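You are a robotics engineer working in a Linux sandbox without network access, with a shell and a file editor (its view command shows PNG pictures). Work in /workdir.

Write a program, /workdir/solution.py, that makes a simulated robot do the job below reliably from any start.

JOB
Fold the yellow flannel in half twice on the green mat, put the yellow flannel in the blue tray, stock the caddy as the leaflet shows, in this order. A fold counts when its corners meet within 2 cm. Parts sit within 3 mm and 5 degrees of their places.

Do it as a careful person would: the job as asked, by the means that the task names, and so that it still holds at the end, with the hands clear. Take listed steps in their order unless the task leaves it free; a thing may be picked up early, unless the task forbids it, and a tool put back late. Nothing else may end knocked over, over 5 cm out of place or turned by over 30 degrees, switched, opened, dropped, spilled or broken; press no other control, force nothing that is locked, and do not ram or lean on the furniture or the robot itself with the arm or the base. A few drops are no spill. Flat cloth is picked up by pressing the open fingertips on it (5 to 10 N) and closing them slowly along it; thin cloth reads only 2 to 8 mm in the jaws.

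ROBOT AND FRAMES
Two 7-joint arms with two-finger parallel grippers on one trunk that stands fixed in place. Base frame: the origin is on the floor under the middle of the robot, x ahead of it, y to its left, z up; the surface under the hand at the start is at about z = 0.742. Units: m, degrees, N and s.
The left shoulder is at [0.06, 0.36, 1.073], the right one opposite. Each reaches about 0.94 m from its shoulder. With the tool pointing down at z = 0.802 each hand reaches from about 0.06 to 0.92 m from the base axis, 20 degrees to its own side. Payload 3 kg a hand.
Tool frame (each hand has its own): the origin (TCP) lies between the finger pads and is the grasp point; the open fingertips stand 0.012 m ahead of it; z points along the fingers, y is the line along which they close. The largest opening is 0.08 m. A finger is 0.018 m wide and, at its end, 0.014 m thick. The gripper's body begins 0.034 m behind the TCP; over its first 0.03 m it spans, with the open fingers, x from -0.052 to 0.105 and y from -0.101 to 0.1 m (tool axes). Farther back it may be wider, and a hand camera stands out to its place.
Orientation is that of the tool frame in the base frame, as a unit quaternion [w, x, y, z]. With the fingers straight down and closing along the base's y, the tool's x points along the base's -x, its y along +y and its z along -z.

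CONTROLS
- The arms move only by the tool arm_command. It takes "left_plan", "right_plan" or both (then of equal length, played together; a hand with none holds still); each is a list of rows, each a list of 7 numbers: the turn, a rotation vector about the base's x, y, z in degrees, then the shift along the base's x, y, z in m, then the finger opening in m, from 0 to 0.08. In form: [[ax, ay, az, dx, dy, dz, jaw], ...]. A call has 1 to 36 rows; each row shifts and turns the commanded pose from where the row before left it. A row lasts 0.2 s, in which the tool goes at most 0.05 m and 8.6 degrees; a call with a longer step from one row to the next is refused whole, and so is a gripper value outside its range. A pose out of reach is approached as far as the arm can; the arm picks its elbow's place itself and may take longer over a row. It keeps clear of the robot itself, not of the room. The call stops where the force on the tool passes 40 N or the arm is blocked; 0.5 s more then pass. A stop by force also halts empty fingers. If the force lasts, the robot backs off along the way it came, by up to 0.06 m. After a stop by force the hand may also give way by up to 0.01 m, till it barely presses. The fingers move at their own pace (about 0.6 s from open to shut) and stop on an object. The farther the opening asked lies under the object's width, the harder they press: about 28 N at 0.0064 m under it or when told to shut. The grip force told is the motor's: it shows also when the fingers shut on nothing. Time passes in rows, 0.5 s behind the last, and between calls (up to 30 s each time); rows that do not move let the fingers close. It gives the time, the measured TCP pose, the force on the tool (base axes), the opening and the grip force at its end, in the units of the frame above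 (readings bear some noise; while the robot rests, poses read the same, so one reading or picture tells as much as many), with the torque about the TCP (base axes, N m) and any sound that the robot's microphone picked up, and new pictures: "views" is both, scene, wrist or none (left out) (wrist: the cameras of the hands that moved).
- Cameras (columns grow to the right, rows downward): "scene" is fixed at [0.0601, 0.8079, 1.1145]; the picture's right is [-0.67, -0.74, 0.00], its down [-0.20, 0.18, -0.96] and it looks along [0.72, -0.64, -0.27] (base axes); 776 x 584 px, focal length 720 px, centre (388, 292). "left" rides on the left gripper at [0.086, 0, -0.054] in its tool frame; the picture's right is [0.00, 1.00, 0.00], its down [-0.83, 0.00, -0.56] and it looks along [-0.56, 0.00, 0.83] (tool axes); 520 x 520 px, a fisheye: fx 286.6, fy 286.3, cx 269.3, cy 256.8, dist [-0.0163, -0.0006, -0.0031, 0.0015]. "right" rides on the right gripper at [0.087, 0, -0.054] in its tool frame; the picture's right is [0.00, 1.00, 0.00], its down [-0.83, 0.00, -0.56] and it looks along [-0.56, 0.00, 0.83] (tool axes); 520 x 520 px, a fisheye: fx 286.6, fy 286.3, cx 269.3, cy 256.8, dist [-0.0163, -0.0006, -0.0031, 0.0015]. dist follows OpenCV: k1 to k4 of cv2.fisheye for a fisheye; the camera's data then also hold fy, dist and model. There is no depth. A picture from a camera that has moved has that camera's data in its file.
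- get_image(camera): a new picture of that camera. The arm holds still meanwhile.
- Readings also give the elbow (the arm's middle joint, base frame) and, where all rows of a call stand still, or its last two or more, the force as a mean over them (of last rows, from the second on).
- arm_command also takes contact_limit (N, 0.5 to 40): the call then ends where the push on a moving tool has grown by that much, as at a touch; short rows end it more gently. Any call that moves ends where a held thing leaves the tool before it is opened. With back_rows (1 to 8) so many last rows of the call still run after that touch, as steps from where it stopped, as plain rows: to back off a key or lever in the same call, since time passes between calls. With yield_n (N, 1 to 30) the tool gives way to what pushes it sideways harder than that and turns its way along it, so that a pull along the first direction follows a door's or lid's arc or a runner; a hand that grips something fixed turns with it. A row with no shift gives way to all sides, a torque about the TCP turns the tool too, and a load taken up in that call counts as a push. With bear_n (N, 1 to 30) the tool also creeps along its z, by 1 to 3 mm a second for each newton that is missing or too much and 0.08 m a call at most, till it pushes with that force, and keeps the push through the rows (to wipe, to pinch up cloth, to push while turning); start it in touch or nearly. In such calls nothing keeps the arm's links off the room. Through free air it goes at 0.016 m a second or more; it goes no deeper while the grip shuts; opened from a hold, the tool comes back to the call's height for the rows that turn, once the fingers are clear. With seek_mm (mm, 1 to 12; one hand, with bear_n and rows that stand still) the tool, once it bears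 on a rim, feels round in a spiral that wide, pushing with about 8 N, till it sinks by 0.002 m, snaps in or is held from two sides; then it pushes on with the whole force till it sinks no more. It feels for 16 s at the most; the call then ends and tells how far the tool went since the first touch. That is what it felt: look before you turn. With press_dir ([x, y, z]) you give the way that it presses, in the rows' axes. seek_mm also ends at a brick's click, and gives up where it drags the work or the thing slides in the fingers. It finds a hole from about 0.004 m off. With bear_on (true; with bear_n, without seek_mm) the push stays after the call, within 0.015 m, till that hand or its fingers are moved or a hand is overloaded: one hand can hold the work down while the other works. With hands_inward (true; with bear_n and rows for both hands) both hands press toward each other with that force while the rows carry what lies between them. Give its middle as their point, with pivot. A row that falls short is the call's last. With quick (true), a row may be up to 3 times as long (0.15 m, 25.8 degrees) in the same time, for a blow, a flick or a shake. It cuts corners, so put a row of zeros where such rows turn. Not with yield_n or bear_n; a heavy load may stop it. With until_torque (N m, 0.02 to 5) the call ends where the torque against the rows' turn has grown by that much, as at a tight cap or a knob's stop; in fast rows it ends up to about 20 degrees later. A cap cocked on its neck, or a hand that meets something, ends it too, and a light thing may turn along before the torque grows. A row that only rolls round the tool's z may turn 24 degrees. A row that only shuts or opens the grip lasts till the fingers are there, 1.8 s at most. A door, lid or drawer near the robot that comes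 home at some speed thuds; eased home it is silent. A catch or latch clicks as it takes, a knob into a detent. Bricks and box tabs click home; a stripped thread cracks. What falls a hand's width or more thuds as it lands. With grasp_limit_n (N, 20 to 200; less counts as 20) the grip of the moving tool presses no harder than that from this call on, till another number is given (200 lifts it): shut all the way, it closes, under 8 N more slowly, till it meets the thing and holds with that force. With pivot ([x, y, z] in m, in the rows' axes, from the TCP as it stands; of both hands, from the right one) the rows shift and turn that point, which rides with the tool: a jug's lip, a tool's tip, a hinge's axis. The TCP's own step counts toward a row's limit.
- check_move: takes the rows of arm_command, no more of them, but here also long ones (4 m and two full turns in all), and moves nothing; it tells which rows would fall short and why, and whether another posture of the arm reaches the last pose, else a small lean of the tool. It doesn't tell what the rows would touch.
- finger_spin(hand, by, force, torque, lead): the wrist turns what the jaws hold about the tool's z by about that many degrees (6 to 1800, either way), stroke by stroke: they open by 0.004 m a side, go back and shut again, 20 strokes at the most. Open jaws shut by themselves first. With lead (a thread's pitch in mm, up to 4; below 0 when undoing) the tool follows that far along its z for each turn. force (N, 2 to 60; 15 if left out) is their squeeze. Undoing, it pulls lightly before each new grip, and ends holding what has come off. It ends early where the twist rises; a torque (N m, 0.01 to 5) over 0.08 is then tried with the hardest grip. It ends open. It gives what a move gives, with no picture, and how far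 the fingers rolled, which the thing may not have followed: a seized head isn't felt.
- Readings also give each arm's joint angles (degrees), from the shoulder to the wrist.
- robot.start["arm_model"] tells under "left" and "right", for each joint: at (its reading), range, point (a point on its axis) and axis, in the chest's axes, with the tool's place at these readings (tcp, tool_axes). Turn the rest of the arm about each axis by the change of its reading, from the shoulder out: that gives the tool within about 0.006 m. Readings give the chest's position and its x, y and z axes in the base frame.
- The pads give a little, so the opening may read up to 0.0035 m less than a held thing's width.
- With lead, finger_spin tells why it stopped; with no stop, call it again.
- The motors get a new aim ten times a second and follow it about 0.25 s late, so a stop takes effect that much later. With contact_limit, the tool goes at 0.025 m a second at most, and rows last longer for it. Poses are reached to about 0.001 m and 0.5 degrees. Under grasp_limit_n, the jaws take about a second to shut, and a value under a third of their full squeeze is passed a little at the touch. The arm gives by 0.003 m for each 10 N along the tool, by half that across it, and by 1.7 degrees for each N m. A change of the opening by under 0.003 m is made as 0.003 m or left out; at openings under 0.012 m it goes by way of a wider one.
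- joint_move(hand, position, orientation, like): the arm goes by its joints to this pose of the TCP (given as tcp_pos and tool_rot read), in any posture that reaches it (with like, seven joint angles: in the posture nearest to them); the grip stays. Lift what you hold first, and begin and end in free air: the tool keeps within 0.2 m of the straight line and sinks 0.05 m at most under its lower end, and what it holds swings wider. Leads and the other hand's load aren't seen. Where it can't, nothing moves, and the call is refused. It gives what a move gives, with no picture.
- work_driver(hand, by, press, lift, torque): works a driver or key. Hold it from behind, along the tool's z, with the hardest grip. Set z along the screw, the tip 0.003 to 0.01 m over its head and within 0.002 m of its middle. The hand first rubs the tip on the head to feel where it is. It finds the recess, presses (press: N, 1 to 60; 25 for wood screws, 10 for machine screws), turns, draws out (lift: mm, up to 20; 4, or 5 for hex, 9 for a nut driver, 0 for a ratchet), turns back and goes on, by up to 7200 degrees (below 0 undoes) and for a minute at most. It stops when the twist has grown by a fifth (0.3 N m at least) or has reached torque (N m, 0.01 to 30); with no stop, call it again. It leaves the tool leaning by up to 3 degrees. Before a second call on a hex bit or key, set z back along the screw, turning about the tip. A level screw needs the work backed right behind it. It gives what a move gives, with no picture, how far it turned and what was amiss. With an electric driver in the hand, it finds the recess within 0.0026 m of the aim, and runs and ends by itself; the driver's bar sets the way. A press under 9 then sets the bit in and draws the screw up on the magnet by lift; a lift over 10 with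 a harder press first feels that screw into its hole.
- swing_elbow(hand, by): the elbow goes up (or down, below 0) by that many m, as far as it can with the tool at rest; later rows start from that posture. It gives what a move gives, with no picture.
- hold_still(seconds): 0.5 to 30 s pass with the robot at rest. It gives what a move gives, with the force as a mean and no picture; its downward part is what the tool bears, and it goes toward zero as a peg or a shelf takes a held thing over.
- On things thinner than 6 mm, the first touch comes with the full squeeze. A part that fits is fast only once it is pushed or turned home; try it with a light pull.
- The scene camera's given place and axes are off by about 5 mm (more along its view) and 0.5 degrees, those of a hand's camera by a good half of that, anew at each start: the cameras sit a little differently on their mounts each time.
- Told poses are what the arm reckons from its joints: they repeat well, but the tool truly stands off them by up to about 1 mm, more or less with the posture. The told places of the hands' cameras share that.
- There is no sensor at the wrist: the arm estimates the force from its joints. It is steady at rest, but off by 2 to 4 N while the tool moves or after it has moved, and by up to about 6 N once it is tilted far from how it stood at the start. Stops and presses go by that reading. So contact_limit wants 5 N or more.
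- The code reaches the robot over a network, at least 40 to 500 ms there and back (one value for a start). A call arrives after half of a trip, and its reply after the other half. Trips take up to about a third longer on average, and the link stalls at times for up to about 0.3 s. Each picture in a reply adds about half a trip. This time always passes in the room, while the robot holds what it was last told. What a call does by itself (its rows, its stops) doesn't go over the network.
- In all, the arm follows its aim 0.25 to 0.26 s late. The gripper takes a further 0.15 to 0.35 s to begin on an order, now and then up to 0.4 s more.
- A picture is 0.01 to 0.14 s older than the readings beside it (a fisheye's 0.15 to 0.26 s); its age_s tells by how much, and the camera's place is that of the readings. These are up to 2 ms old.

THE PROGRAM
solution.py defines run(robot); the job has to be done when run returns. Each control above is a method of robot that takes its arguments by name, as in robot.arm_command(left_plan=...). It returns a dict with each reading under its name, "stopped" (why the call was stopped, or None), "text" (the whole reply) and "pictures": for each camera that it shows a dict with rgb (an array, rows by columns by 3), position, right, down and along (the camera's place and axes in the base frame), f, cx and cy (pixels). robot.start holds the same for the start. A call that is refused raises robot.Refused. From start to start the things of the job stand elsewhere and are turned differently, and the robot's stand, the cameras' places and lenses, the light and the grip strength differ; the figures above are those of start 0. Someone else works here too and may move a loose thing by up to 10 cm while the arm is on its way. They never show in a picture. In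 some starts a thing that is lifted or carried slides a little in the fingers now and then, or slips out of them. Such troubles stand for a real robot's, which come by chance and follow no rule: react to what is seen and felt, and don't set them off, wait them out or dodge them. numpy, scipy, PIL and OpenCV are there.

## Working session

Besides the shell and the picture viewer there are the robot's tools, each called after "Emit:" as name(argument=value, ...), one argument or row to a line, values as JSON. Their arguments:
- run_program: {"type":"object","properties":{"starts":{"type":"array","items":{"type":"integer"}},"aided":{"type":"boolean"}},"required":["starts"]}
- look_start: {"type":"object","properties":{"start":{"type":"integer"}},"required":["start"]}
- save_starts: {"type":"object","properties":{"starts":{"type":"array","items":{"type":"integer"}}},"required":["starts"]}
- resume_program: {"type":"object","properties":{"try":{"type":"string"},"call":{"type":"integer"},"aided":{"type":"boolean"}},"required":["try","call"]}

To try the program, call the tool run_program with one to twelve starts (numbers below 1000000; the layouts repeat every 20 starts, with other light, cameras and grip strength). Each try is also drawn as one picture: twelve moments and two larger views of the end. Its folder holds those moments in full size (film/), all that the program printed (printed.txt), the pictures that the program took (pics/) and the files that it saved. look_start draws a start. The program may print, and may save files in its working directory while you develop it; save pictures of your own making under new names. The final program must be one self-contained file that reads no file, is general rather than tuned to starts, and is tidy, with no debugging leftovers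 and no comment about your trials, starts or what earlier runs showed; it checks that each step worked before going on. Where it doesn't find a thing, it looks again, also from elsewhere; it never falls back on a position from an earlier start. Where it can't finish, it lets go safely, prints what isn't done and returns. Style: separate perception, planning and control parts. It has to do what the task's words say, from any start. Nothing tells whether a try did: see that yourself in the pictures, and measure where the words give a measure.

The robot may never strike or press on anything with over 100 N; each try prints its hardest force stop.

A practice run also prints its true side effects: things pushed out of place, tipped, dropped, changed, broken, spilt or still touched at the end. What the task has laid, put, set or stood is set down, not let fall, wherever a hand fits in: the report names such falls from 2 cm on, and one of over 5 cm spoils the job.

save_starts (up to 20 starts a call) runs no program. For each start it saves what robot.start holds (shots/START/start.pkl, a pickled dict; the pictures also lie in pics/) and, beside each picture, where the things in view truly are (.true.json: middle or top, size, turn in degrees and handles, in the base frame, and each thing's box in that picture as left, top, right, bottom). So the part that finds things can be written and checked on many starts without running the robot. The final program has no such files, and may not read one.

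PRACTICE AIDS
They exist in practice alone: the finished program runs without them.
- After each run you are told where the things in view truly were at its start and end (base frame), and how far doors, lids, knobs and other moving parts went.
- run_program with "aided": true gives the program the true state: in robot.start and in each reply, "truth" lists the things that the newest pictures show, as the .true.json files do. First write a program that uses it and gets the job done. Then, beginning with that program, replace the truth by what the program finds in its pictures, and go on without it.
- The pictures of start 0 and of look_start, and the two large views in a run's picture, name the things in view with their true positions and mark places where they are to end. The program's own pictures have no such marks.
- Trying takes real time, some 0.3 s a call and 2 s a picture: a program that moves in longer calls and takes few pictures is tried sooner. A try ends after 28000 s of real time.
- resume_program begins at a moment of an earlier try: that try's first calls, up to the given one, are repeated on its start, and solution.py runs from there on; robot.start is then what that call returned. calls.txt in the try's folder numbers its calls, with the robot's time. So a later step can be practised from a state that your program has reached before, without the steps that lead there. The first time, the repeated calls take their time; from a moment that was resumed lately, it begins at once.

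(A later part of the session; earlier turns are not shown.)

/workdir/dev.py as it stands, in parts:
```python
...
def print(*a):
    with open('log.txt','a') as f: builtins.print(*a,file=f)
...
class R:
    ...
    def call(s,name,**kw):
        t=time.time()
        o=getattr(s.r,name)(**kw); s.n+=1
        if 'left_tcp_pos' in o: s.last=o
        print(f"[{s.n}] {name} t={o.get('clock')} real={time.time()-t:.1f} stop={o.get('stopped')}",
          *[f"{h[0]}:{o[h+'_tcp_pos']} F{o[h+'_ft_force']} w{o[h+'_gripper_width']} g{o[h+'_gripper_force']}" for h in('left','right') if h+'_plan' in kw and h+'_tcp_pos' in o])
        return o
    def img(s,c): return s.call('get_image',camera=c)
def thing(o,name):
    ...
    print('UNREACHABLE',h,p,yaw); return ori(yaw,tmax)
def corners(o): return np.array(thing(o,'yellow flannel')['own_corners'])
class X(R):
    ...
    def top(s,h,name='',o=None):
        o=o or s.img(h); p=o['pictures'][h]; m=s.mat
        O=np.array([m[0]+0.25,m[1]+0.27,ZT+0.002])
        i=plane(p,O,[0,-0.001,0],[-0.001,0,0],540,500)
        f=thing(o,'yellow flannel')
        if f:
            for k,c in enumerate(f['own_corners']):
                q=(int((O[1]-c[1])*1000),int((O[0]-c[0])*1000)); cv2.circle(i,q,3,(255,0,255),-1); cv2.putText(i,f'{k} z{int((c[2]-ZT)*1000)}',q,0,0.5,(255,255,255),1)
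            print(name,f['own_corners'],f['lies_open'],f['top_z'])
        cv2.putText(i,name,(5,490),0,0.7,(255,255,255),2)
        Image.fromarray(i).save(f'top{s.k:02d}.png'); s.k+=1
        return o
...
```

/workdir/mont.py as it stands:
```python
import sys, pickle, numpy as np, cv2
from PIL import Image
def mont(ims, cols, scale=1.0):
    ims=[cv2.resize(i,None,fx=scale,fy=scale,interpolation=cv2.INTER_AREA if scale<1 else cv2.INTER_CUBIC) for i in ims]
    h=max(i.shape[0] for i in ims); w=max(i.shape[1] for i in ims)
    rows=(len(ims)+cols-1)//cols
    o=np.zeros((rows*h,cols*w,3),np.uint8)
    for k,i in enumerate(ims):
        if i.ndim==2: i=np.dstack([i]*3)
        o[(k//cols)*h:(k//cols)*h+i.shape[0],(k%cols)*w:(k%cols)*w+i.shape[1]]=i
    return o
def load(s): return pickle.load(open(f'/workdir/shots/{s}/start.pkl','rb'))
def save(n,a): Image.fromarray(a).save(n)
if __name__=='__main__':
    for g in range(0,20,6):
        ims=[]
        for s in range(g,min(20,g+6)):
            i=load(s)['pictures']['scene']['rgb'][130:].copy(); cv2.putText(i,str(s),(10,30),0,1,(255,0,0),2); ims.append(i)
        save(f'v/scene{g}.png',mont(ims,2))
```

View /workdir/v/a.png

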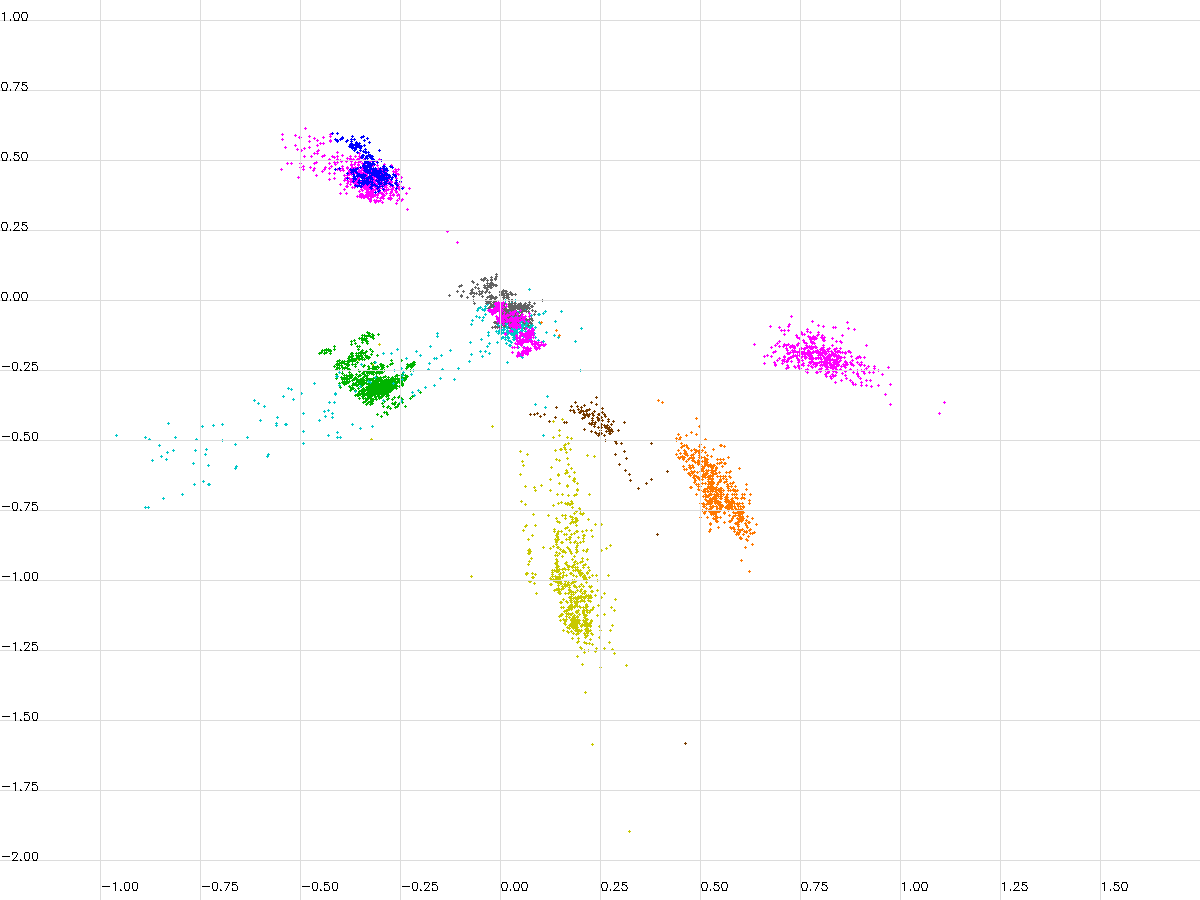

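```bash
cd /workdir; mkdir -p src; cat > src/a_base.py <<'E'
"""Fold the flannel twice on the mat, lay it in the tray, then stock the polishing caddy.

The file has four parts: geometry, perception, planning and control; run() is at the end.
Lengths are in metres, angles in degrees, all places in the robot's base frame.
"""
import itertools
from dataclasses import dataclass, field, replace

import cv2
import numpy as np
from scipy import ndimage, optimize
from scipy.spatial.transform import Rotation

# ======================================================================================
# Geometry
# ======================================================================================

HANDS = ("left", "right")
SHOULDER = {"left": np.array([0.06, 0.36, 1.073]), "right": np.array([0.06, -0.36, 1.073])}
WRIST_BEHIND, WRIST_ASIDE = 0.207, 0.088    # the wrist's centre as seen from the TCP
EASY_STRETCH, FULL_STRETCH = 0.700, 0.716   # shoulder to wrist: with room to spare, and at most
TIP_AHEAD, FINGER_HALF_WIDTH, JAW_MAX = 0.012, 0.009, 0.08
FINGERS_DOWN = Rotation.from_matrix(np.diag([-1.0, 1.0, -1.0]))
MAT_Z, BENCH_Z = 0.742, 0.740
UP = np.array([0.0, 0.0, 1.0])


class Trouble(Exception):
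    """A step did not work out; the message says how."""


def unit(v):
    v = np.asarray(v, float)
    return v / max(np.linalg.norm(v), 1e-12)


def heading(angle):
    return np.array([np.cos(np.radians(angle)), np.sin(np.radians(angle))])


def angle_of(v):
    return float(np.degrees(np.arctan2(v[1], v[0])))


def wrap(angle, period=360.0):
    return (angle + period / 2) % period - period / 2


def left_of(v):
    return np.array([-v[1], v[0]])


def at(xy, z):
    return np.array([xy[0], xy[1], z], float)


def turn2d(angle):
    return np.column_stack([heading(angle), left_of(heading(angle))])


@dataclass(frozen=True, eq=False)
class Pose:
    """A hand's pose: turned by yaw about the vertical, then leant so that the fingers point
    along the level vector lean, by as many degrees as it is long. At yaw 0 the fingers close
    along y and the camera is on the robot's side. Yaw is not wrapped: it follows the wrist."""
    pos: np.ndarray
    yaw: float = 0.0
    lean: np.ndarray = field(default_factory=lambda: np.zeros(2))

    @property
    def rotation(self):
        leaning = Rotation.from_rotvec([self.lean[1], -self.lean[0], 0], degrees=True)
        return leaning * Rotation.from_euler("z", self.yaw, degrees=True) * FINGERS_DOWN

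    @property
    def axes(self):
        return self.rotation.as_matrix()

    @staticmethod
    def from_rotation(pos, rotation, near_yaw):
        fingers = rotation.as_matrix()[:, 2]
        lean = unit(fingers[:2]) * np.degrees(np.arccos(np.clip(-fingers[2], -1, 1)))
        rest = rotation.as_matrix().T @ Pose(pos, 0.0, lean).axes
        yaw = np.degrees(np.arctan2(rest[1, 0], rest[0, 0]))
        return Pose(np.asarray(pos, float), near_yaw + wrap(yaw - near_yaw), lean)

    def shifted(self, by):
        return replace(self, pos=self.pos + by)

    def raised(self, by):
        return self.shifted(by * UP)

    def blend(self, other, share):
        return Pose(self.pos + share * (other.pos - self.pos), self.yaw + share * (other.yaw - self.yaw),
                    self.lean + share * (other.lean - self.lean))


def bearing(hand, pos):
    """The direction from the hand's shoulder to a place."""
    return angle_of(np.asarray(pos)[:2] - SHOULDER[hand][:2])


def stretch(hand, pose):
    """How far from the shoulder the wrist must be for this pose."""
    fingers = pose.axes[:, 2]
    span = pose.pos - WRIST_BEHIND * fingers - SHOULDER[hand]
    along = span @ fingers
    return np.hypot(np.linalg.norm(span - along * fingers) - WRIST_ASIDE, along)


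def reaching(hand, pos, yaw=0.0, most=60):
    """The pose at pos that leans away from the shoulder just as far as the arm's reach asks."""
    away = heading(bearing(hand, pos))
    for tilt in range(0, most + 1, 2):
        pose = Pose(np.asarray(pos, float), yaw, tilt * away)
        if stretch(hand, pose) < EASY_STRETCH:
            break
    return pose


E
cat > src/b_see.py <<'E'
# ======================================================================================
# Perception: cameras and colours
# ======================================================================================

class View:
    """A picture with its camera, white-balanced and held as brightness and two log colour ratios."""

    def __init__(self, picture):
        self.rgb = np.asarray(picture["rgb"])
        self.position = np.array(picture["position"], float)
        told = np.array([picture["right"], picture["down"], picture["along"]], float)
        self.axes = Rotation.from_matrix(told).as_matrix()
        self.focal = np.array([picture["f"], picture.get("fy", picture["f"])], float)
        self.centre = np.array([picture["cx"], picture["cy"]], float)
        self.dist = np.array(picture["dist"], float) if "dist" in picture else None
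        self.image = self._balanced(self.rgb)

    @staticmethod
    def _balanced(rgb):
        image = rgb.astype(np.float32) + 2
        light, red, blue = colour_ratios(cv2.blur(image, (5, 5))[40:330:4, 60:-60:4])
        grey = (np.abs(red) < 0.16) & (np.abs(blue + 0.03) < 0.2) & (light > 25) & (light < 130)
        if grey.sum() > 150:
            image *= np.exp([-np.median(red[grey]), 0, -np.median(blue[grey])]).astype(np.float32)
        return image

    def project(self, points):
        local = (np.asarray(points, float) - self.position) @ self.axes.T
        if self.dist is None:
            return self.centre + self.focal * local[..., :2] / np.maximum(local[..., 2:], 1e-6)
        radius = np.maximum(np.hypot(local[..., 0], local[..., 1]), 1e-9)
        return self.centre + self.focal * local[..., :2] * (self._bent(np.arctan2(radius, local[..., 2])) / radius)[..., None]

    def _bent(self, theta):
        t2, k = theta * theta, self.dist
        return theta * (1 + t2 * (k[0] + t2 * (k[1] + t2 * (k[2] + t2 * k[3]))))

    def rays(self, pixels):
        flat = (np.asarray(pixels, float) - self.centre) / self.focal
        if self.dist is None:
            local = np.concatenate([flat, np.ones_like(flat[..., :1])], -1)
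            return local / np.linalg.norm(local, axis=-1, keepdims=True) @ self.axes
        bent = np.maximum(np.linalg.norm(flat, axis=-1, keepdims=True), 1e-9)
        theta = bent
        for _ in range(4):
            theta = theta * bent / self._bent(theta)
        return np.concatenate([flat / bent * np.sin(theta), np.cos(theta)], -1) @ self.axes

    def on_plane(self, pixels, z):
        rays = self.rays(pixels)
        return self.position + rays * (z - self.position[2]) / np.minimum(rays[..., 2:], -1e-6)

    def shows(self, pixels):
        """Whether pixels lie in the lens's circle and clear of the hand's own body."""
        u, v = pixels[..., 0], pixels[..., 1]
        inside = (u > 1) & (v > 1) & (u < self.rgb.shape[1] - 2) & (v < self.rgb.shape[0] - 2)
        if self.dist is None:
            return inside
        du, dv = u - self.centre[0], v - self.centre[1]
        return inside & (np.hypot(du, dv) < 290) & (dv < 175 - 0.0009 * du ** 2)


def colour_ratios(image):
    """Brightness, log(red / green) and log(blue / green)."""
    return image.mean(-1), np.log(image[..., 0] / image[..., 1]), np.log(image[..., 2] / image[..., 1])


COLOURS = {
    "yellow": lambda light, red, blue: (red > -0.08) & (red < 0.42) & (blue < -0.32 - 1.3 * np.maximum(red, 0)),
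    "warm": lambda light, red, blue: (red > -0.05) & (blue < -0.2 + 0.5 * np.maximum(red, 0)),
    "wood": lambda light, red, blue: (red > 0.1) & (red < 0.5) & (blue < -1.4 * red) & (blue > -0.25 - 1.6 * red),
    "orange": lambda light, red, blue: (red > 0.4) & (blue < -0.7 * red) & (blue > -1.6 * red),
    "red": lambda light, red, blue: (red > 0.45) & (blue > -0.55 * red),
    "blue": lambda light, red, blue: (red < -0.15) & (blue > 0.25),
    "green": lambda light, red, blue: (red < -0.17) & (blue < -0.08),
}


class Plan:
    """A view redrawn as seen from straight above, true to scale at the height z."""

    def __init__(self, view, low, high, z, step=0.001):
        self.low, self.step = np.asarray(low, float), step
        shape = np.round((np.asarray(high) - self.low) / step).astype(int)
        grid = self.low + step * np.moveaxis(np.indices(shape), 0, -1)
        pixels = view.project(np.dstack([grid, np.full(shape, z)])).astype(np.float32)
        self.seen = view.shows(pixels)
        self.image = cv2.remap(view.image, pixels[..., 0], pixels[..., 1], cv2.INTER_LINEAR,
                               borderMode=cv2.BORDER_REPLICATE)
        self.ratios = colour_ratios(cv2.GaussianBlur(self.image, (0, 0), 0.0008 / step))

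    def colour(self, name):
        return COLOURS[name](*self.ratios) & self.seen & (self.ratios[0] > 12)

    def places(self, cells):
        return self.low + self.step * np.asarray(cells, float)

    def sample(self, grid, places):
        cells = (np.asarray(places) - self.low) / self.step
        return ndimage.map_coordinates(grid.astype(np.float32), np.moveaxis(cells, -1, 0), order=1, cval=0.0)

    def outline(self, mask):
        """The anticlockwise outline of a mask's largest patch, in even steps."""
        contours, _ = cv2.findContours(mask.astype(np.uint8), cv2.RETR_EXTERNAL, cv2.CHAIN_APPROX_NONE)
        points = self.places(max(contours, key=cv2.contourArea)[:, 0, ::-1])
        if cv2.contourArea(points.astype(np.float32), oriented=True) < 0:
            points = points[::-1]
        points = ndimage.gaussian_filter1d(points, 1.0, axis=0, mode="wrap")
        walked = np.concatenate([[0], np.cumsum(np.linalg.norm(np.diff(points, axis=0), axis=1))])
        even = np.arange(0, walked[-1], 0.001)
        return np.column_stack([np.interp(even, walked, points[:, k]) for k in (0, 1)])


def largest(mask):
    labels, count = ndimage.label(mask)
    if count == 0:
        return mask
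    return labels == 1 + np.argmax(np.bincount(labels.ravel())[1:])


def disc(radius):
    return cv2.getStructuringElement(cv2.MORPH_ELLIPSE, (2 * radius + 1, 2 * radius + 1))


def opened(mask, radius):
    return cv2.morphologyEx(mask.astype(np.uint8), cv2.MORPH_OPEN, disc(radius)) > 0


def closed(mask, radius):
    return cv2.morphologyEx(mask.astype(np.uint8), cv2.MORPH_CLOSE, disc(radius)) > 0


def grown(mask, radius):
    return cv2.dilate(mask.astype(np.uint8), disc(radius)) > 0


@dataclass(frozen=True, eq=False)
class Rectangle:
    middle: np.ndarray
    size: np.ndarray        # along the axis at yaw, and across it
    yaw: float

    @staticmethod
    def around(points):
        """The smallest rectangle round some points, with its yaw within 45 degrees of x."""
        middle, size, yaw = cv2.minAreaRect((np.asarray(points) * 1000).astype(np.float32))
        swapped = round((yaw - wrap(yaw, 90)) / 90) % 2
        return Rectangle(np.array(middle) / 1000, np.array(size[::-1] if swapped else size) / 1000, wrap(yaw, 90))

    def place(self, along, across):
        return self.middle + turn2d(self.yaw) @ [along, across]

    def local(self, places):
        return (np.asarray(places) - self.middle) @ turn2d(self.yaw)

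    def outside_by(self, places):
        """How far places lie outside the rectangle; below 0 inside."""
        return (np.abs(self.local(places)) - self.size / 2).max(-1)

    @property
    def corners(self):
        return np.array([self.place(*(self.size / 2 * s)) for s in ((-1, -1), (1, -1), (1, 1), (-1, 1))])


def find_mat(view):
    """The green mat's rectangle, or None unless the view shows all of it."""
    plan = Plan(view, (0.35, -0.75), (1.2, 0.65), MAT_Z, 0.002)
    patch = largest(opened(plan.colour("green"), 5))
    if patch.sum() * plan.step ** 2 < 0.06:
        return None
    mat = Rectangle.around(plan.places(np.argwhere(patch)))
    return mat if np.all(mat.size > 0.36) and np.all(mat.size < 0.48) else None


# ======================================================================================
# Perception: the flannel
# ======================================================================================

FLANNEL_SIDE = 0.30
FLANNEL_Z = MAT_Z + 0.002


@dataclass(frozen=True, eq=False)
class Corner:
    """A corner of an outline, with the directions of its two edges and how far they run straight."""
    tip: np.ndarray
    ahead: np.ndarray       # anticlockwise along the outline
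    back: np.ndarray
    run_ahead: float
    run_back: float

    @property
    def angle(self):
        return float(np.degrees(np.arccos(np.clip(self.ahead @ self.back, -1, 1))))

    @property
    def inward(self):
        return unit(self.ahead + self.back)

    @property
    def square(self):
        return abs(self.angle - 90) < 14 and min(self.run_ahead, self.run_back) > 0.035


class Flannel:
    """The flannel's silhouette on the bench, as one view shows it."""

    def __init__(self, view, middle, z=FLANNEL_Z):
        self.view = view
        self.plan = plan = Plan(view, middle - (0.32, 0.36), middle + (0.32, 0.36), z)
        core = largest(closed(opened(plan.colour("yellow"), 2), 9))
        self.mask = ndimage.binary_fill_holes(largest(opened(plan.colour("warm") & grown(core, 6), 1)))
        self.area = self.mask.sum() * plan.step ** 2
        if self.area < 0.001:
            raise Trouble("the flannel is not in view")
        self.outline = plan.outline(self.mask)
        self.middle = plan.places(np.argwhere(self.mask).mean(0))
        self.depth = (ndimage.distance_transform_edt(self.mask) - ndimage.distance_transform_edt(~self.mask)) * plan.step

    def inside_by(self, places):
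        return self.plan.sample(self.depth + 1, places) - 1

    def farthest(self, direction):
        return self.outline[np.argmax(self.outline @ direction)]

    def corners(self):
        """The outline's sharp convex corners."""
        line, reach = self.outline, 18
        ahead, back = np.roll(line, -reach, 0) - line, np.roll(line, reach, 0) - line
        inner = np.degrees(np.arctan2(ahead[:, 0] * back[:, 1] - ahead[:, 1] * back[:, 0], (ahead * back).sum(1))) % 360
        peaks = np.flatnonzero((inner == ndimage.minimum_filter1d(inner, 2 * reach + 1, mode="wrap")) & (inner < 135))
        return [self._corner_at(index) for index in peaks]

    def _corner_at(self, index):
        edges = []
        for way in (1, -1):
            points = self.outline[(index + way * np.arange(4, 300)) % len(self.outline)]
            start = points[:28].mean(0)
            direction = unit(points[18:28].mean(0) - points[:10].mean(0))
            off = np.abs((points - start) @ left_of(direction)) > 0.002 + 0.1 * np.abs((points - start) @ direction)
            edges.append((start, direction, 0.004 + 0.001 * (np.argmax(off) if off.any() else len(off))))
        (p, u, run_u), (q, v, run_v) = edges
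        tip = self.outline[index]
        if abs(u @ left_of(v)) > 0.5:
            meeting = p + u * ((q - p) @ left_of(v)) / (u @ left_of(v))
            tip = meeting if np.linalg.norm(meeting - tip) < 0.006 else tip
        return Corner(tip, u, v, run_u, run_v)

    def free_edges(self):
        """Pairs of square corners, in anticlockwise order, that end one whole edge lying flat."""
        found = []
        for first, second in itertools.permutations([c for c in self.corners() if c.square], 2):
            edge = second.tip - first.tip
            along = unit(edge)
            if (abs(np.linalg.norm(edge) - FLANNEL_SIDE + 0.005) < 0.02
                    and first.ahead @ along > 0.94 and second.back @ along < -0.94):
                found.append((first, second))
        return found


E
cat > src/d_ctl.py <<'E'
# ======================================================================================
# Control: moving the hands
# ======================================================================================

class Arms:
    """Straight moves of one or both hands, their grips and their cameras."""

    ROWS, MOST_TURN = 36, 8.0

    def __init__(self, robot):
        self.robot = robot
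        self.reading = robot.start
        self.jaw = {hand: 0.0 if self.reading[hand + "_gripper_force"] > 8 else JAW_MAX for hand in HANDS}

    def pose(self, hand):
        pos = np.array(self.reading[hand + "_tcp_pos"], float)
        w, x, y, z = self.reading[hand + "_tool_rot"]
        roll = self.reading[hand + "_joint angles"][6] * (1 if hand == "left" else -1)
        return Pose.from_rotation(pos, Rotation.from_quat([x, y, z, w]), bearing(hand, pos) + roll)

    def width(self, hand):
        return float(self.reading[hand + "_gripper_width"])

    def force(self, hand):
        return np.array(self.reading.get(hand + "_mean force", self.reading[hand + "_ft_force"]), float)

    def look(self, camera):
        return View(self.robot.get_image(camera=camera)["pictures"][camera])

    def wait(self, seconds):
        self.reading = self.robot.hold_still(seconds=seconds)

    def play(self, rows, **options):
        """Send rows (hand -> list); returns why the call was stopped, or None."""
        plans = {hand + "_plan": [[float(v) for v in row] for row in plan] for hand, plan in rows.items()}
        self.reading = self.robot.arm_command(**plans, **options)
        self.jaw.update({hand: float(plan[-1][6]) for hand, plan in rows.items()})
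        return self.reading["stopped"]

    def rows_along(self, paths, speed):
        """Rows that take the hands through their waypoints in step, at this speed in m/s."""
        now = {hand: self.pose(hand) for hand in paths}
        rows = {hand: [] for hand in paths}
        for goals in zip(*paths.values()):
            legs = {hand: (now[hand], goal) for hand, goal in zip(paths, goals)}
            count = max(max(np.linalg.norm(b.pos - a.pos) / (0.2 * speed),
                            np.hypot(b.yaw - a.yaw, 1.2 * np.linalg.norm(b.lean - a.lean)) / self.MOST_TURN)
                        for a, b in legs.values())
            count = max(1, int(np.ceil(count)))
            for hand, (a, b) in legs.items():
                poses = [a.blend(b, k / count) for k in range(count + 1)]
                rows[hand] += [[*(q.rotation * p.rotation.inv()).as_rotvec(degrees=True), *(q.pos - p.pos), self.jaw[hand]]
                               for p, q in zip(poses, poses[1:])]
                now[hand] = b
        return rows

    def move(self, speed=0.22, **paths):
        """Move hands (left=, right=: a pose or a list of as many) and make sure that they arrive."""
        paths = {hand: path if isinstance(path, list) else [path] for hand, path in paths.items()}
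        rows = self.rows_along(paths, speed)
        for first in range(0, len(next(iter(rows.values()))), self.ROWS):
            stopped = self.play({hand: plan[first:first + self.ROWS] for hand, plan in rows.items()})
            if stopped:
                raise Trouble(stopped)
        for hand, path in paths.items():
            if np.linalg.norm(self.pose(hand).pos - path[-1].pos) > 0.012:
                raise Trouble(f"the {hand} hand fell short of {np.round(path[-1].pos, 3)}")

    def grip(self, **jaws):
        """Open or shut hands (left=, right=: the opening) where they are."""
        self.play({hand: [[0] * 6 + [jaw]] for hand, jaw in jaws.items()})


E
cat > src/e_cloth.py <<'E'
# ======================================================================================
# Planning: grips on the flannel
# ======================================================================================

PINCH_JAW, PINCH_FORCE = 0.03, 9.0
CLOTH_WIDTH = 0.0008        # shut jaws that read more than this hold cloth


def pinch_pose(hand, spot, yaw, layers=1):
    """The pose with both fingertips on the cloth at spot, tipped about their line if reach asks for it."""
    for tilt in range(0, 29, 2):
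        sin, cos = np.sin(np.radians(tilt)), np.cos(np.radians(tilt))
        ahead = TIP_AHEAD * sin - (FINGER_HALF_WIDTH - 0.003) * cos * min(tilt / 6, 1)
        height = TIP_AHEAD * cos + (FINGER_HALF_WIDTH - 0.003) * sin
        pose = Pose(at(spot - ahead * heading(yaw), MAT_Z + 0.002 * layers + height), yaw, tilt * heading(yaw))
        if stretch(hand, pose) < EASY_STRETCH + 0.005:
            return pose
    return None


def plan_pinch(hand, flannel, target, yaws, jaw=PINCH_JAW, margin=0.008):
    """The pinch nearest to target that has both fingertips on the cloth; earlier yaws are preferred."""
    offsets = 0.002 * np.moveaxis(np.mgrid[-35:36, -35:36], 0, -1).reshape(-1, 2)
    spots, best = target + offsets, None
    for rank, yaw in enumerate(yaws):
        span = (jaw / 2 + 0.004) * left_of(heading(yaw))
        room = np.min([flannel.inside_by(spots + share * span) for share in (-1, 0, 1)], axis=0)
        cost = np.linalg.norm(offsets, axis=1) + 10 * np.maximum(margin - room, 0) + 0.001 * rank
        index = np.argmin(cost)
        pose = pinch_pose(hand, spots[index], yaw)
        if pose is not None and (best is None or cost[index] < best[0]):
            best = cost[index], pose
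    if best is None:
        raise Trouble(f"the flannel is out of the {hand} hand's reach")
    return best[1]


def yaws_about(yaw, spread=45):
    return [yaw + turn for turn in sorted(range(-spread, spread + 1, 15), key=abs)]


# ======================================================================================
# Control: the flannel
# ======================================================================================

class Folder:
    """Opens the flannel out, folds it and lays it in the tray."""

    def __init__(self, arms, mat):
        self.arms, self.mat = arms, mat
        self.near = mat.middle[0] - mat.size[0] / 2     # x of the mat's edge on the robot's side
        self.lane = mat.middle[1] - 0.025               # y along which the flannel is laid

    def spot(self, ahead, aside, height):
        return np.array([self.near + ahead, self.lane + aside, MAT_Z + height])

    def hover(self, hand, ahead, aside, height, yaw=0.0):
        return reaching(hand, self.spot(ahead, aside, height), yaw)

    def park(self, hand):
        return self.hover(hand, -0.03, 0.36 if hand == "left" else -0.36, 0.26)

    def see(self, hand):
        return Flannel(self.arms.look(hand), self.mat.middle)

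    def holds(self, hand):
        return self.arms.jaw[hand] == 0 and self.arms.width(hand) > CLOTH_WIDTH

    def pinch(self, poses, jaw=PINCH_JAW, force=PINCH_FORCE, thick=0.003):
        """Press the open fingertips on the cloth, close them slowly, ease off; returns the hands that failed."""
        arms = self.arms
        arms.jaw.update(dict.fromkeys(poses, jaw))
        arms.move(**{hand: [pose.raised(0.07), pose.raised(thick + 0.01)] for hand, pose in poses.items()})
        arms.move(**{hand: pose.raised(thick) for hand, pose in poses.items()})
        arms.play({hand: [[0] * 6 + [jaw]] * 7 for hand in poses}, bear_n=force, press_dir=[0, 0, -1])
        closing = [[0, 0, 0, 0, 0, 0, gap] for gap in np.linspace(jaw, 0, 6)[1:]]
        easing = [[0, 0, 0, 0, 0, 0.001, 0]] * 4 + [[0] * 7]
        arms.play({hand: closing + easing for hand in poses})
        arms.play({hand: [[0, 0, 0, 0, 0, 0.004, 0]] * 2 for hand in poses})
        return [hand for hand in poses if not self.holds(hand)]

    def let_go(self, *hands, rise=0.07):
        self.arms.grip(**dict.fromkeys(hands, PINCH_JAW))
        self.arms.move(speed=0.12, **{hand: self.arms.pose(hand).raised(rise) for hand in hands})

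    def take(self, hand, lookout, choose, yaws, thick=0.003):
        """Look from lookout, pinch the place that choose picks on the flannel; tries again after a miss."""
        for attempt in range(4):
            self.arms.jaw[hand] = JAW_MAX
            self.arms.move(**{hand: lookout})
            flannel = self.see(hand)
            jaw = PINCH_JAW + 0.006 * attempt
            pose = plan_pinch(hand, flannel, choose(flannel), yaws, jaw, 0.008 + 0.002 * attempt)
            if not self.pinch({hand: pose}, jaw, PINCH_FORCE + min(attempt, 1), thick):
                return pose
            self.let_go(hand)
        raise Trouble(f"the {hand} hand gets no hold of the flannel")

    def trail_out(self):
        """Let the flannel hang from the right hand and draw it out over the mat: it ends in a corner."""
        arms = self.arms
        yaw = bearing("right", self.spot(0.13, 0, 0))
        arms.move(speed=0.2, right=[arms.pose("right").raised(0.1), self.hover("right", 0.13, 0.10, 0.47, yaw)])
        arms.wait(0.8)
        arms.move(speed=0.15, right=[self.hover("right", 0.13, aside, height, yaw)
                                     for aside, height in ((-0.08, 0.29), (-0.26, 0.13), (-0.31, 0.12))])

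    def both(self, ahead, height, left, right):
        return dict(left=self.hover("left", ahead, left, height), right=self.hover("right", ahead, right, height))

    def carry(self, stations, left, right, speed=0.13):
        """Move both hands, at these sideways places, through (ahead, height) stations."""
        steps = [self.both(ahead, height, left, right) for ahead, height in stations]
        self.arms.move(speed=speed, **{hand: [step[hand] for step in steps] for hand in HANDS})

    def open_out(self):
        arms = self.arms
        arms.move(left=self.park("left"))
        self.take("right", self.hover("right", 0.13, 0, 0.26), lambda f: f.farthest(unit([-0.3, -1])),
                  yaws_about(15), thick=0.01)
        self.trail_out()
        pose = self.take("left", self.hover("left", 0.17, 0.04, 0.22), lambda f: f.farthest([0, 1]), yaws_about(-30, 30),
                         thick=0.005)
        span = np.linalg.norm(pose.pos - arms.pose("right").pos) - 0.005
        note("span", span)
        left, right = 0.16, 0.16 - span
        self.carry([(0.08, 0.15), (0.05, 0.29)], left, right, 0.18)
        arms.wait(0.8)
        self.carry([(0.17, 0.15), (0.25, 0.07), (0.27, 0.06)], left, right)
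        self.let_go("right")
        held = arms.pose("left").pos[:2]
        self.take("right", self.hover("right", 0.09, -0.1, 0.22), lambda f: f.farthest([-1, 0]), yaws_about(-45, 15))
        arms.move(**{hand: arms.pose(hand).raised(0.06) for hand in HANDS})
        self.carry([(0.1, 0.2), (0.05, 0.345)], 0.125, -0.125, 0.18)
        arms.wait(0.8)
        self.arms.look("scene")
        self.carry([(0.17, 0.17), (0.27, 0.06), (0.28, 0.03)], 0.125, -0.125)
        self.let_go(*HANDS)
        arms.jaw["right"] = JAW_MAX
        arms.move(left=[arms.pose("left").raised(0.06), self.park("left")],
                  right=[arms.pose("right").raised(0.06), self.hover("right", 0.11, 0, 0.26)])
        return self.see("right")


E
cat > src/z_run.py <<'E'
def locate_mat(arms):
    arms.move(left=Pose(np.array([0.48, 0.36, 1.03])), right=Pose(np.array([0.62, -0.08, 1.06])))
    return find_mat(arms.look("right"))


def run(robot):
    arms = Arms(robot)
    mat = locate_mat(arms)
    note("mat", mat.middle, mat.size, mat.yaw)
    flannel = Folder(arms, mat).open_out()
    print("edges", len(flannel.free_edges()), round(flannel.area / 0.09, 2))
E
cat > harness.py <<'E'
"""Development wrapper: logs every call and keeps the flannel's views."""
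import glob, time, builtins, traceback, numpy as np, cv2, types, sys, pickle, json
from PIL import Image
def log(*a):
    with open('log.txt','a') as f: builtins.print(*[np.round(x,4).tolist() if isinstance(x,(np.ndarray,float)) else x for x in a],file=f)
def build():
    return ''.join(open(f).read() for f in sorted(glob.glob('/workdir/src/*.py')))
def load():
    m=types.ModuleType('sol'); sys.modules['sol']=m; m.note=log
    src=build(); open('sol_used.py','w').write(src) if 'runs' in __import__('os').getcwd() else None
    import linecache; linecache.cache['sol.py']=(len(src),None,src.splitlines(True),'sol.py')
    exec(compile(src,'sol.py','exec'),m.__dict__); return m
def thing(o,name):
    for t in o.get('truth') or []:
        if t['name']==name: return t
class Proxy:
    def __init__(s,r): s._r=r; s.start=r.start; s.Refused=r.Refused; s.n=0; s.last=r.start; s.pic=None
    def __getattr__(s,name):
        def f(**kw):
            t=time.time(); s.n+=1
            fr=[x.name for x in traceback.extract_stack() if x.filename=='sol.py' and x.name not in('play','run','<lambda>')]
            try: o=getattr(s._r,name)(**kw)
            except Exception as e: log(f'[{s.n}] {name} REFUSED',e,kw); raise
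            s.last=o
            ex={k:v for k,v in kw.items() if not k.endswith('_plan')}
            for c,p in o.get('pictures',{}).items():
                Image.fromarray(p['rgb']).save(f'c{s.n:03d}_{c}.png')
                json.dump({**{k:(v.tolist() if hasattr(v,'tolist') else v) for k,v in p.items() if k!='rgb'},'truth':o.get('truth'),'pose':{k:v for k,v in getattr(s,'read',{}).items() if k.startswith(c+'_')}},open(f'c{s.n:03d}_{c}.json','w'))
            if 'left_tcp_pos' in o: s.read=o
            fl=thing(o,'yellow flannel') if name=='get_image' else None
            log(f"[{s.n}] {'>'.join(fr[-3:])} t={o.get('clock','')} r={time.time()-t:.0f}",ex or '',('STOP '+o['stopped'][:90]) if o.get('stopped') else '',
                *[f"{h[0]}:{o[h+'_tcp_pos']} F{o[h+'_ft_force']} w{o[h+'_gripper_width']} g{o[h+'_gripper_force']}" for h in('left','right') if h+'_plan' in kw],
                *( [fl['own_corners'],fl['lies_open']] if fl else []),*[v for k,v in o.items() if 'sound' in k or 'heard' in k])
            return o
        return f
def draw(m,f,truth,label):
    i=np.clip(f.plan.image,0,255).astype(np.uint8).copy(); P=lambda p: tuple(int(round(v)) for v in ((np.array(p[:2])-f.plan.low)/f.plan.step)[::-1])
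    for p in f.outline[::3]: cv2.circle(i,P(p),0,(0,0,255),-1)
    for c in f.corners(): cv2.circle(i,P(c.tip),5,(255,255,255) if c.square else (0,0,0),1)
    for a,b in f.free_edges(): cv2.line(i,P(a.tip),P(b.tip),(0,255,255),1)
    i=i[::-1,::-1].copy(); H,W=i.shape[:2]
    if truth:
        for k,c in enumerate(truth['own_corners']):
            q=P(c); q=(W-1-q[0],H-1-q[1]); cv2.circle(i,q,3,(255,0,255),-1); cv2.putText(i,f'{k}z{int((c[2]-0.742)*1000)}',q,0,0.6,(255,255,255),1)
    return i[90:-70,90:-70]
def setup(robot):
    m=load(); p=Proxy(robot); init=m.Flannel.__init__
    def wrapped(self,*a,**k):
        init(self,*a,**k); Image.fromarray(draw(m,self,thing(p.last,'yellow flannel'),'')).save(f'top{p.n:03d}.png')
    m.Flannel.__init__=wrapped
    return m,p
def run(robot,f=None):
    m,p=setup(robot)
    try: (f or (lambda m,p:m.run(p)))(m,p)
    except Exception as e:
        log(traceback.format_exc()); print('EXC',repr(e)[:200],'at call',p.n)
E
cat > solution.py <<'E'
import sys; sys.path.insert(0,'/workdir')
import harness
def run(robot): harness.run(robot)
E
python3 - <<'E'
import harness, numpy as np
from mont import *
m=harness.load()
ims=[]
for s in range(20):
    d=load(s); v=m.View(d['pictures']['right']); mat=m.find_mat(v)
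    print(s,None if mat is None else (mat.middle.round(3),mat.size.round(3),round(mat.yaw,1)),end=' | ')
    if mat is not None and len(ims)<12: ims.append(harness.draw(m,m.Flannel(v,mat.middle),None,''))
save('v/a.png',mont(ims,4,0.7))
p=m.Pose(np.zeros(3),-150,np.array([20,-10.])); q=m.Pose.from_rotation(p.pos,p.rotation,-100); print(q.yaw,q.lean)
E
```

```text
0 (array([ 0.752, -0.026]), array([0.408, 0.42 ]), 0.0) | 1 (array([ 0.754, -0.074]), array([0.404, 0.412]), 0.0) | 2 (array([ 0.76 , -0.119]), array([0.416, 0.426]), 0.0) | 3 (array([ 0.753, -0.222]), array([0.405, 0.418]), -0.5) | 4 (array([ 0.76, -0.07]), array([0.412, 0.42 ]), 0.0) | 5 (array([ 0.76 , -0.114]), array([0.416, 0.428]), 0.0) | 6 (array([0.755, 0.08 ]), array([0.414, 0.424]), 0.0) | 7 (array([ 0.806, -0.121]), array([0.412, 0.422]), 0.0) | 8 (array([ 0.757, -0.077]), array([0.406, 0.414]), 0.0) | 9 (array([ 0.755, -0.117]), array([0.41 , 0.422]), 0.0) | 10 (array([ 0.764, -0.119]), array([0.42 , 0.426]), 0.0) | 11 (array([ 0.757, -0.024]), array([0.41 , 0.424]), 0.0) | 12 (array([0.755, 0.08 ]), array([0.414, 0.424]), 0.0) | 13 (array([0.752, 0.036]), array([0.416, 0.428]), 0.0) | 14 (array([ 0.757, -0.12 ]), array([0.414, 0.424]), 0.0) | 15 (array([ 0.756, -0.068]), array([0.412, 0.424]), 0.0) | 16 (array([ 0.759, -0.122]), array([0.411, 0.422]), -0.3) | 17 (array([ 0.812, -0.02 ]), array([0.414, 0.423]), -0.4) | 18 (array([0.758, 0.022]), array([0.404, 0.416]), 0.0) | 19 (array([ 0.756, -0.02 ]), array([0.408, 0.416]), 0.0) | -150.0 [ 20. -10.]
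```

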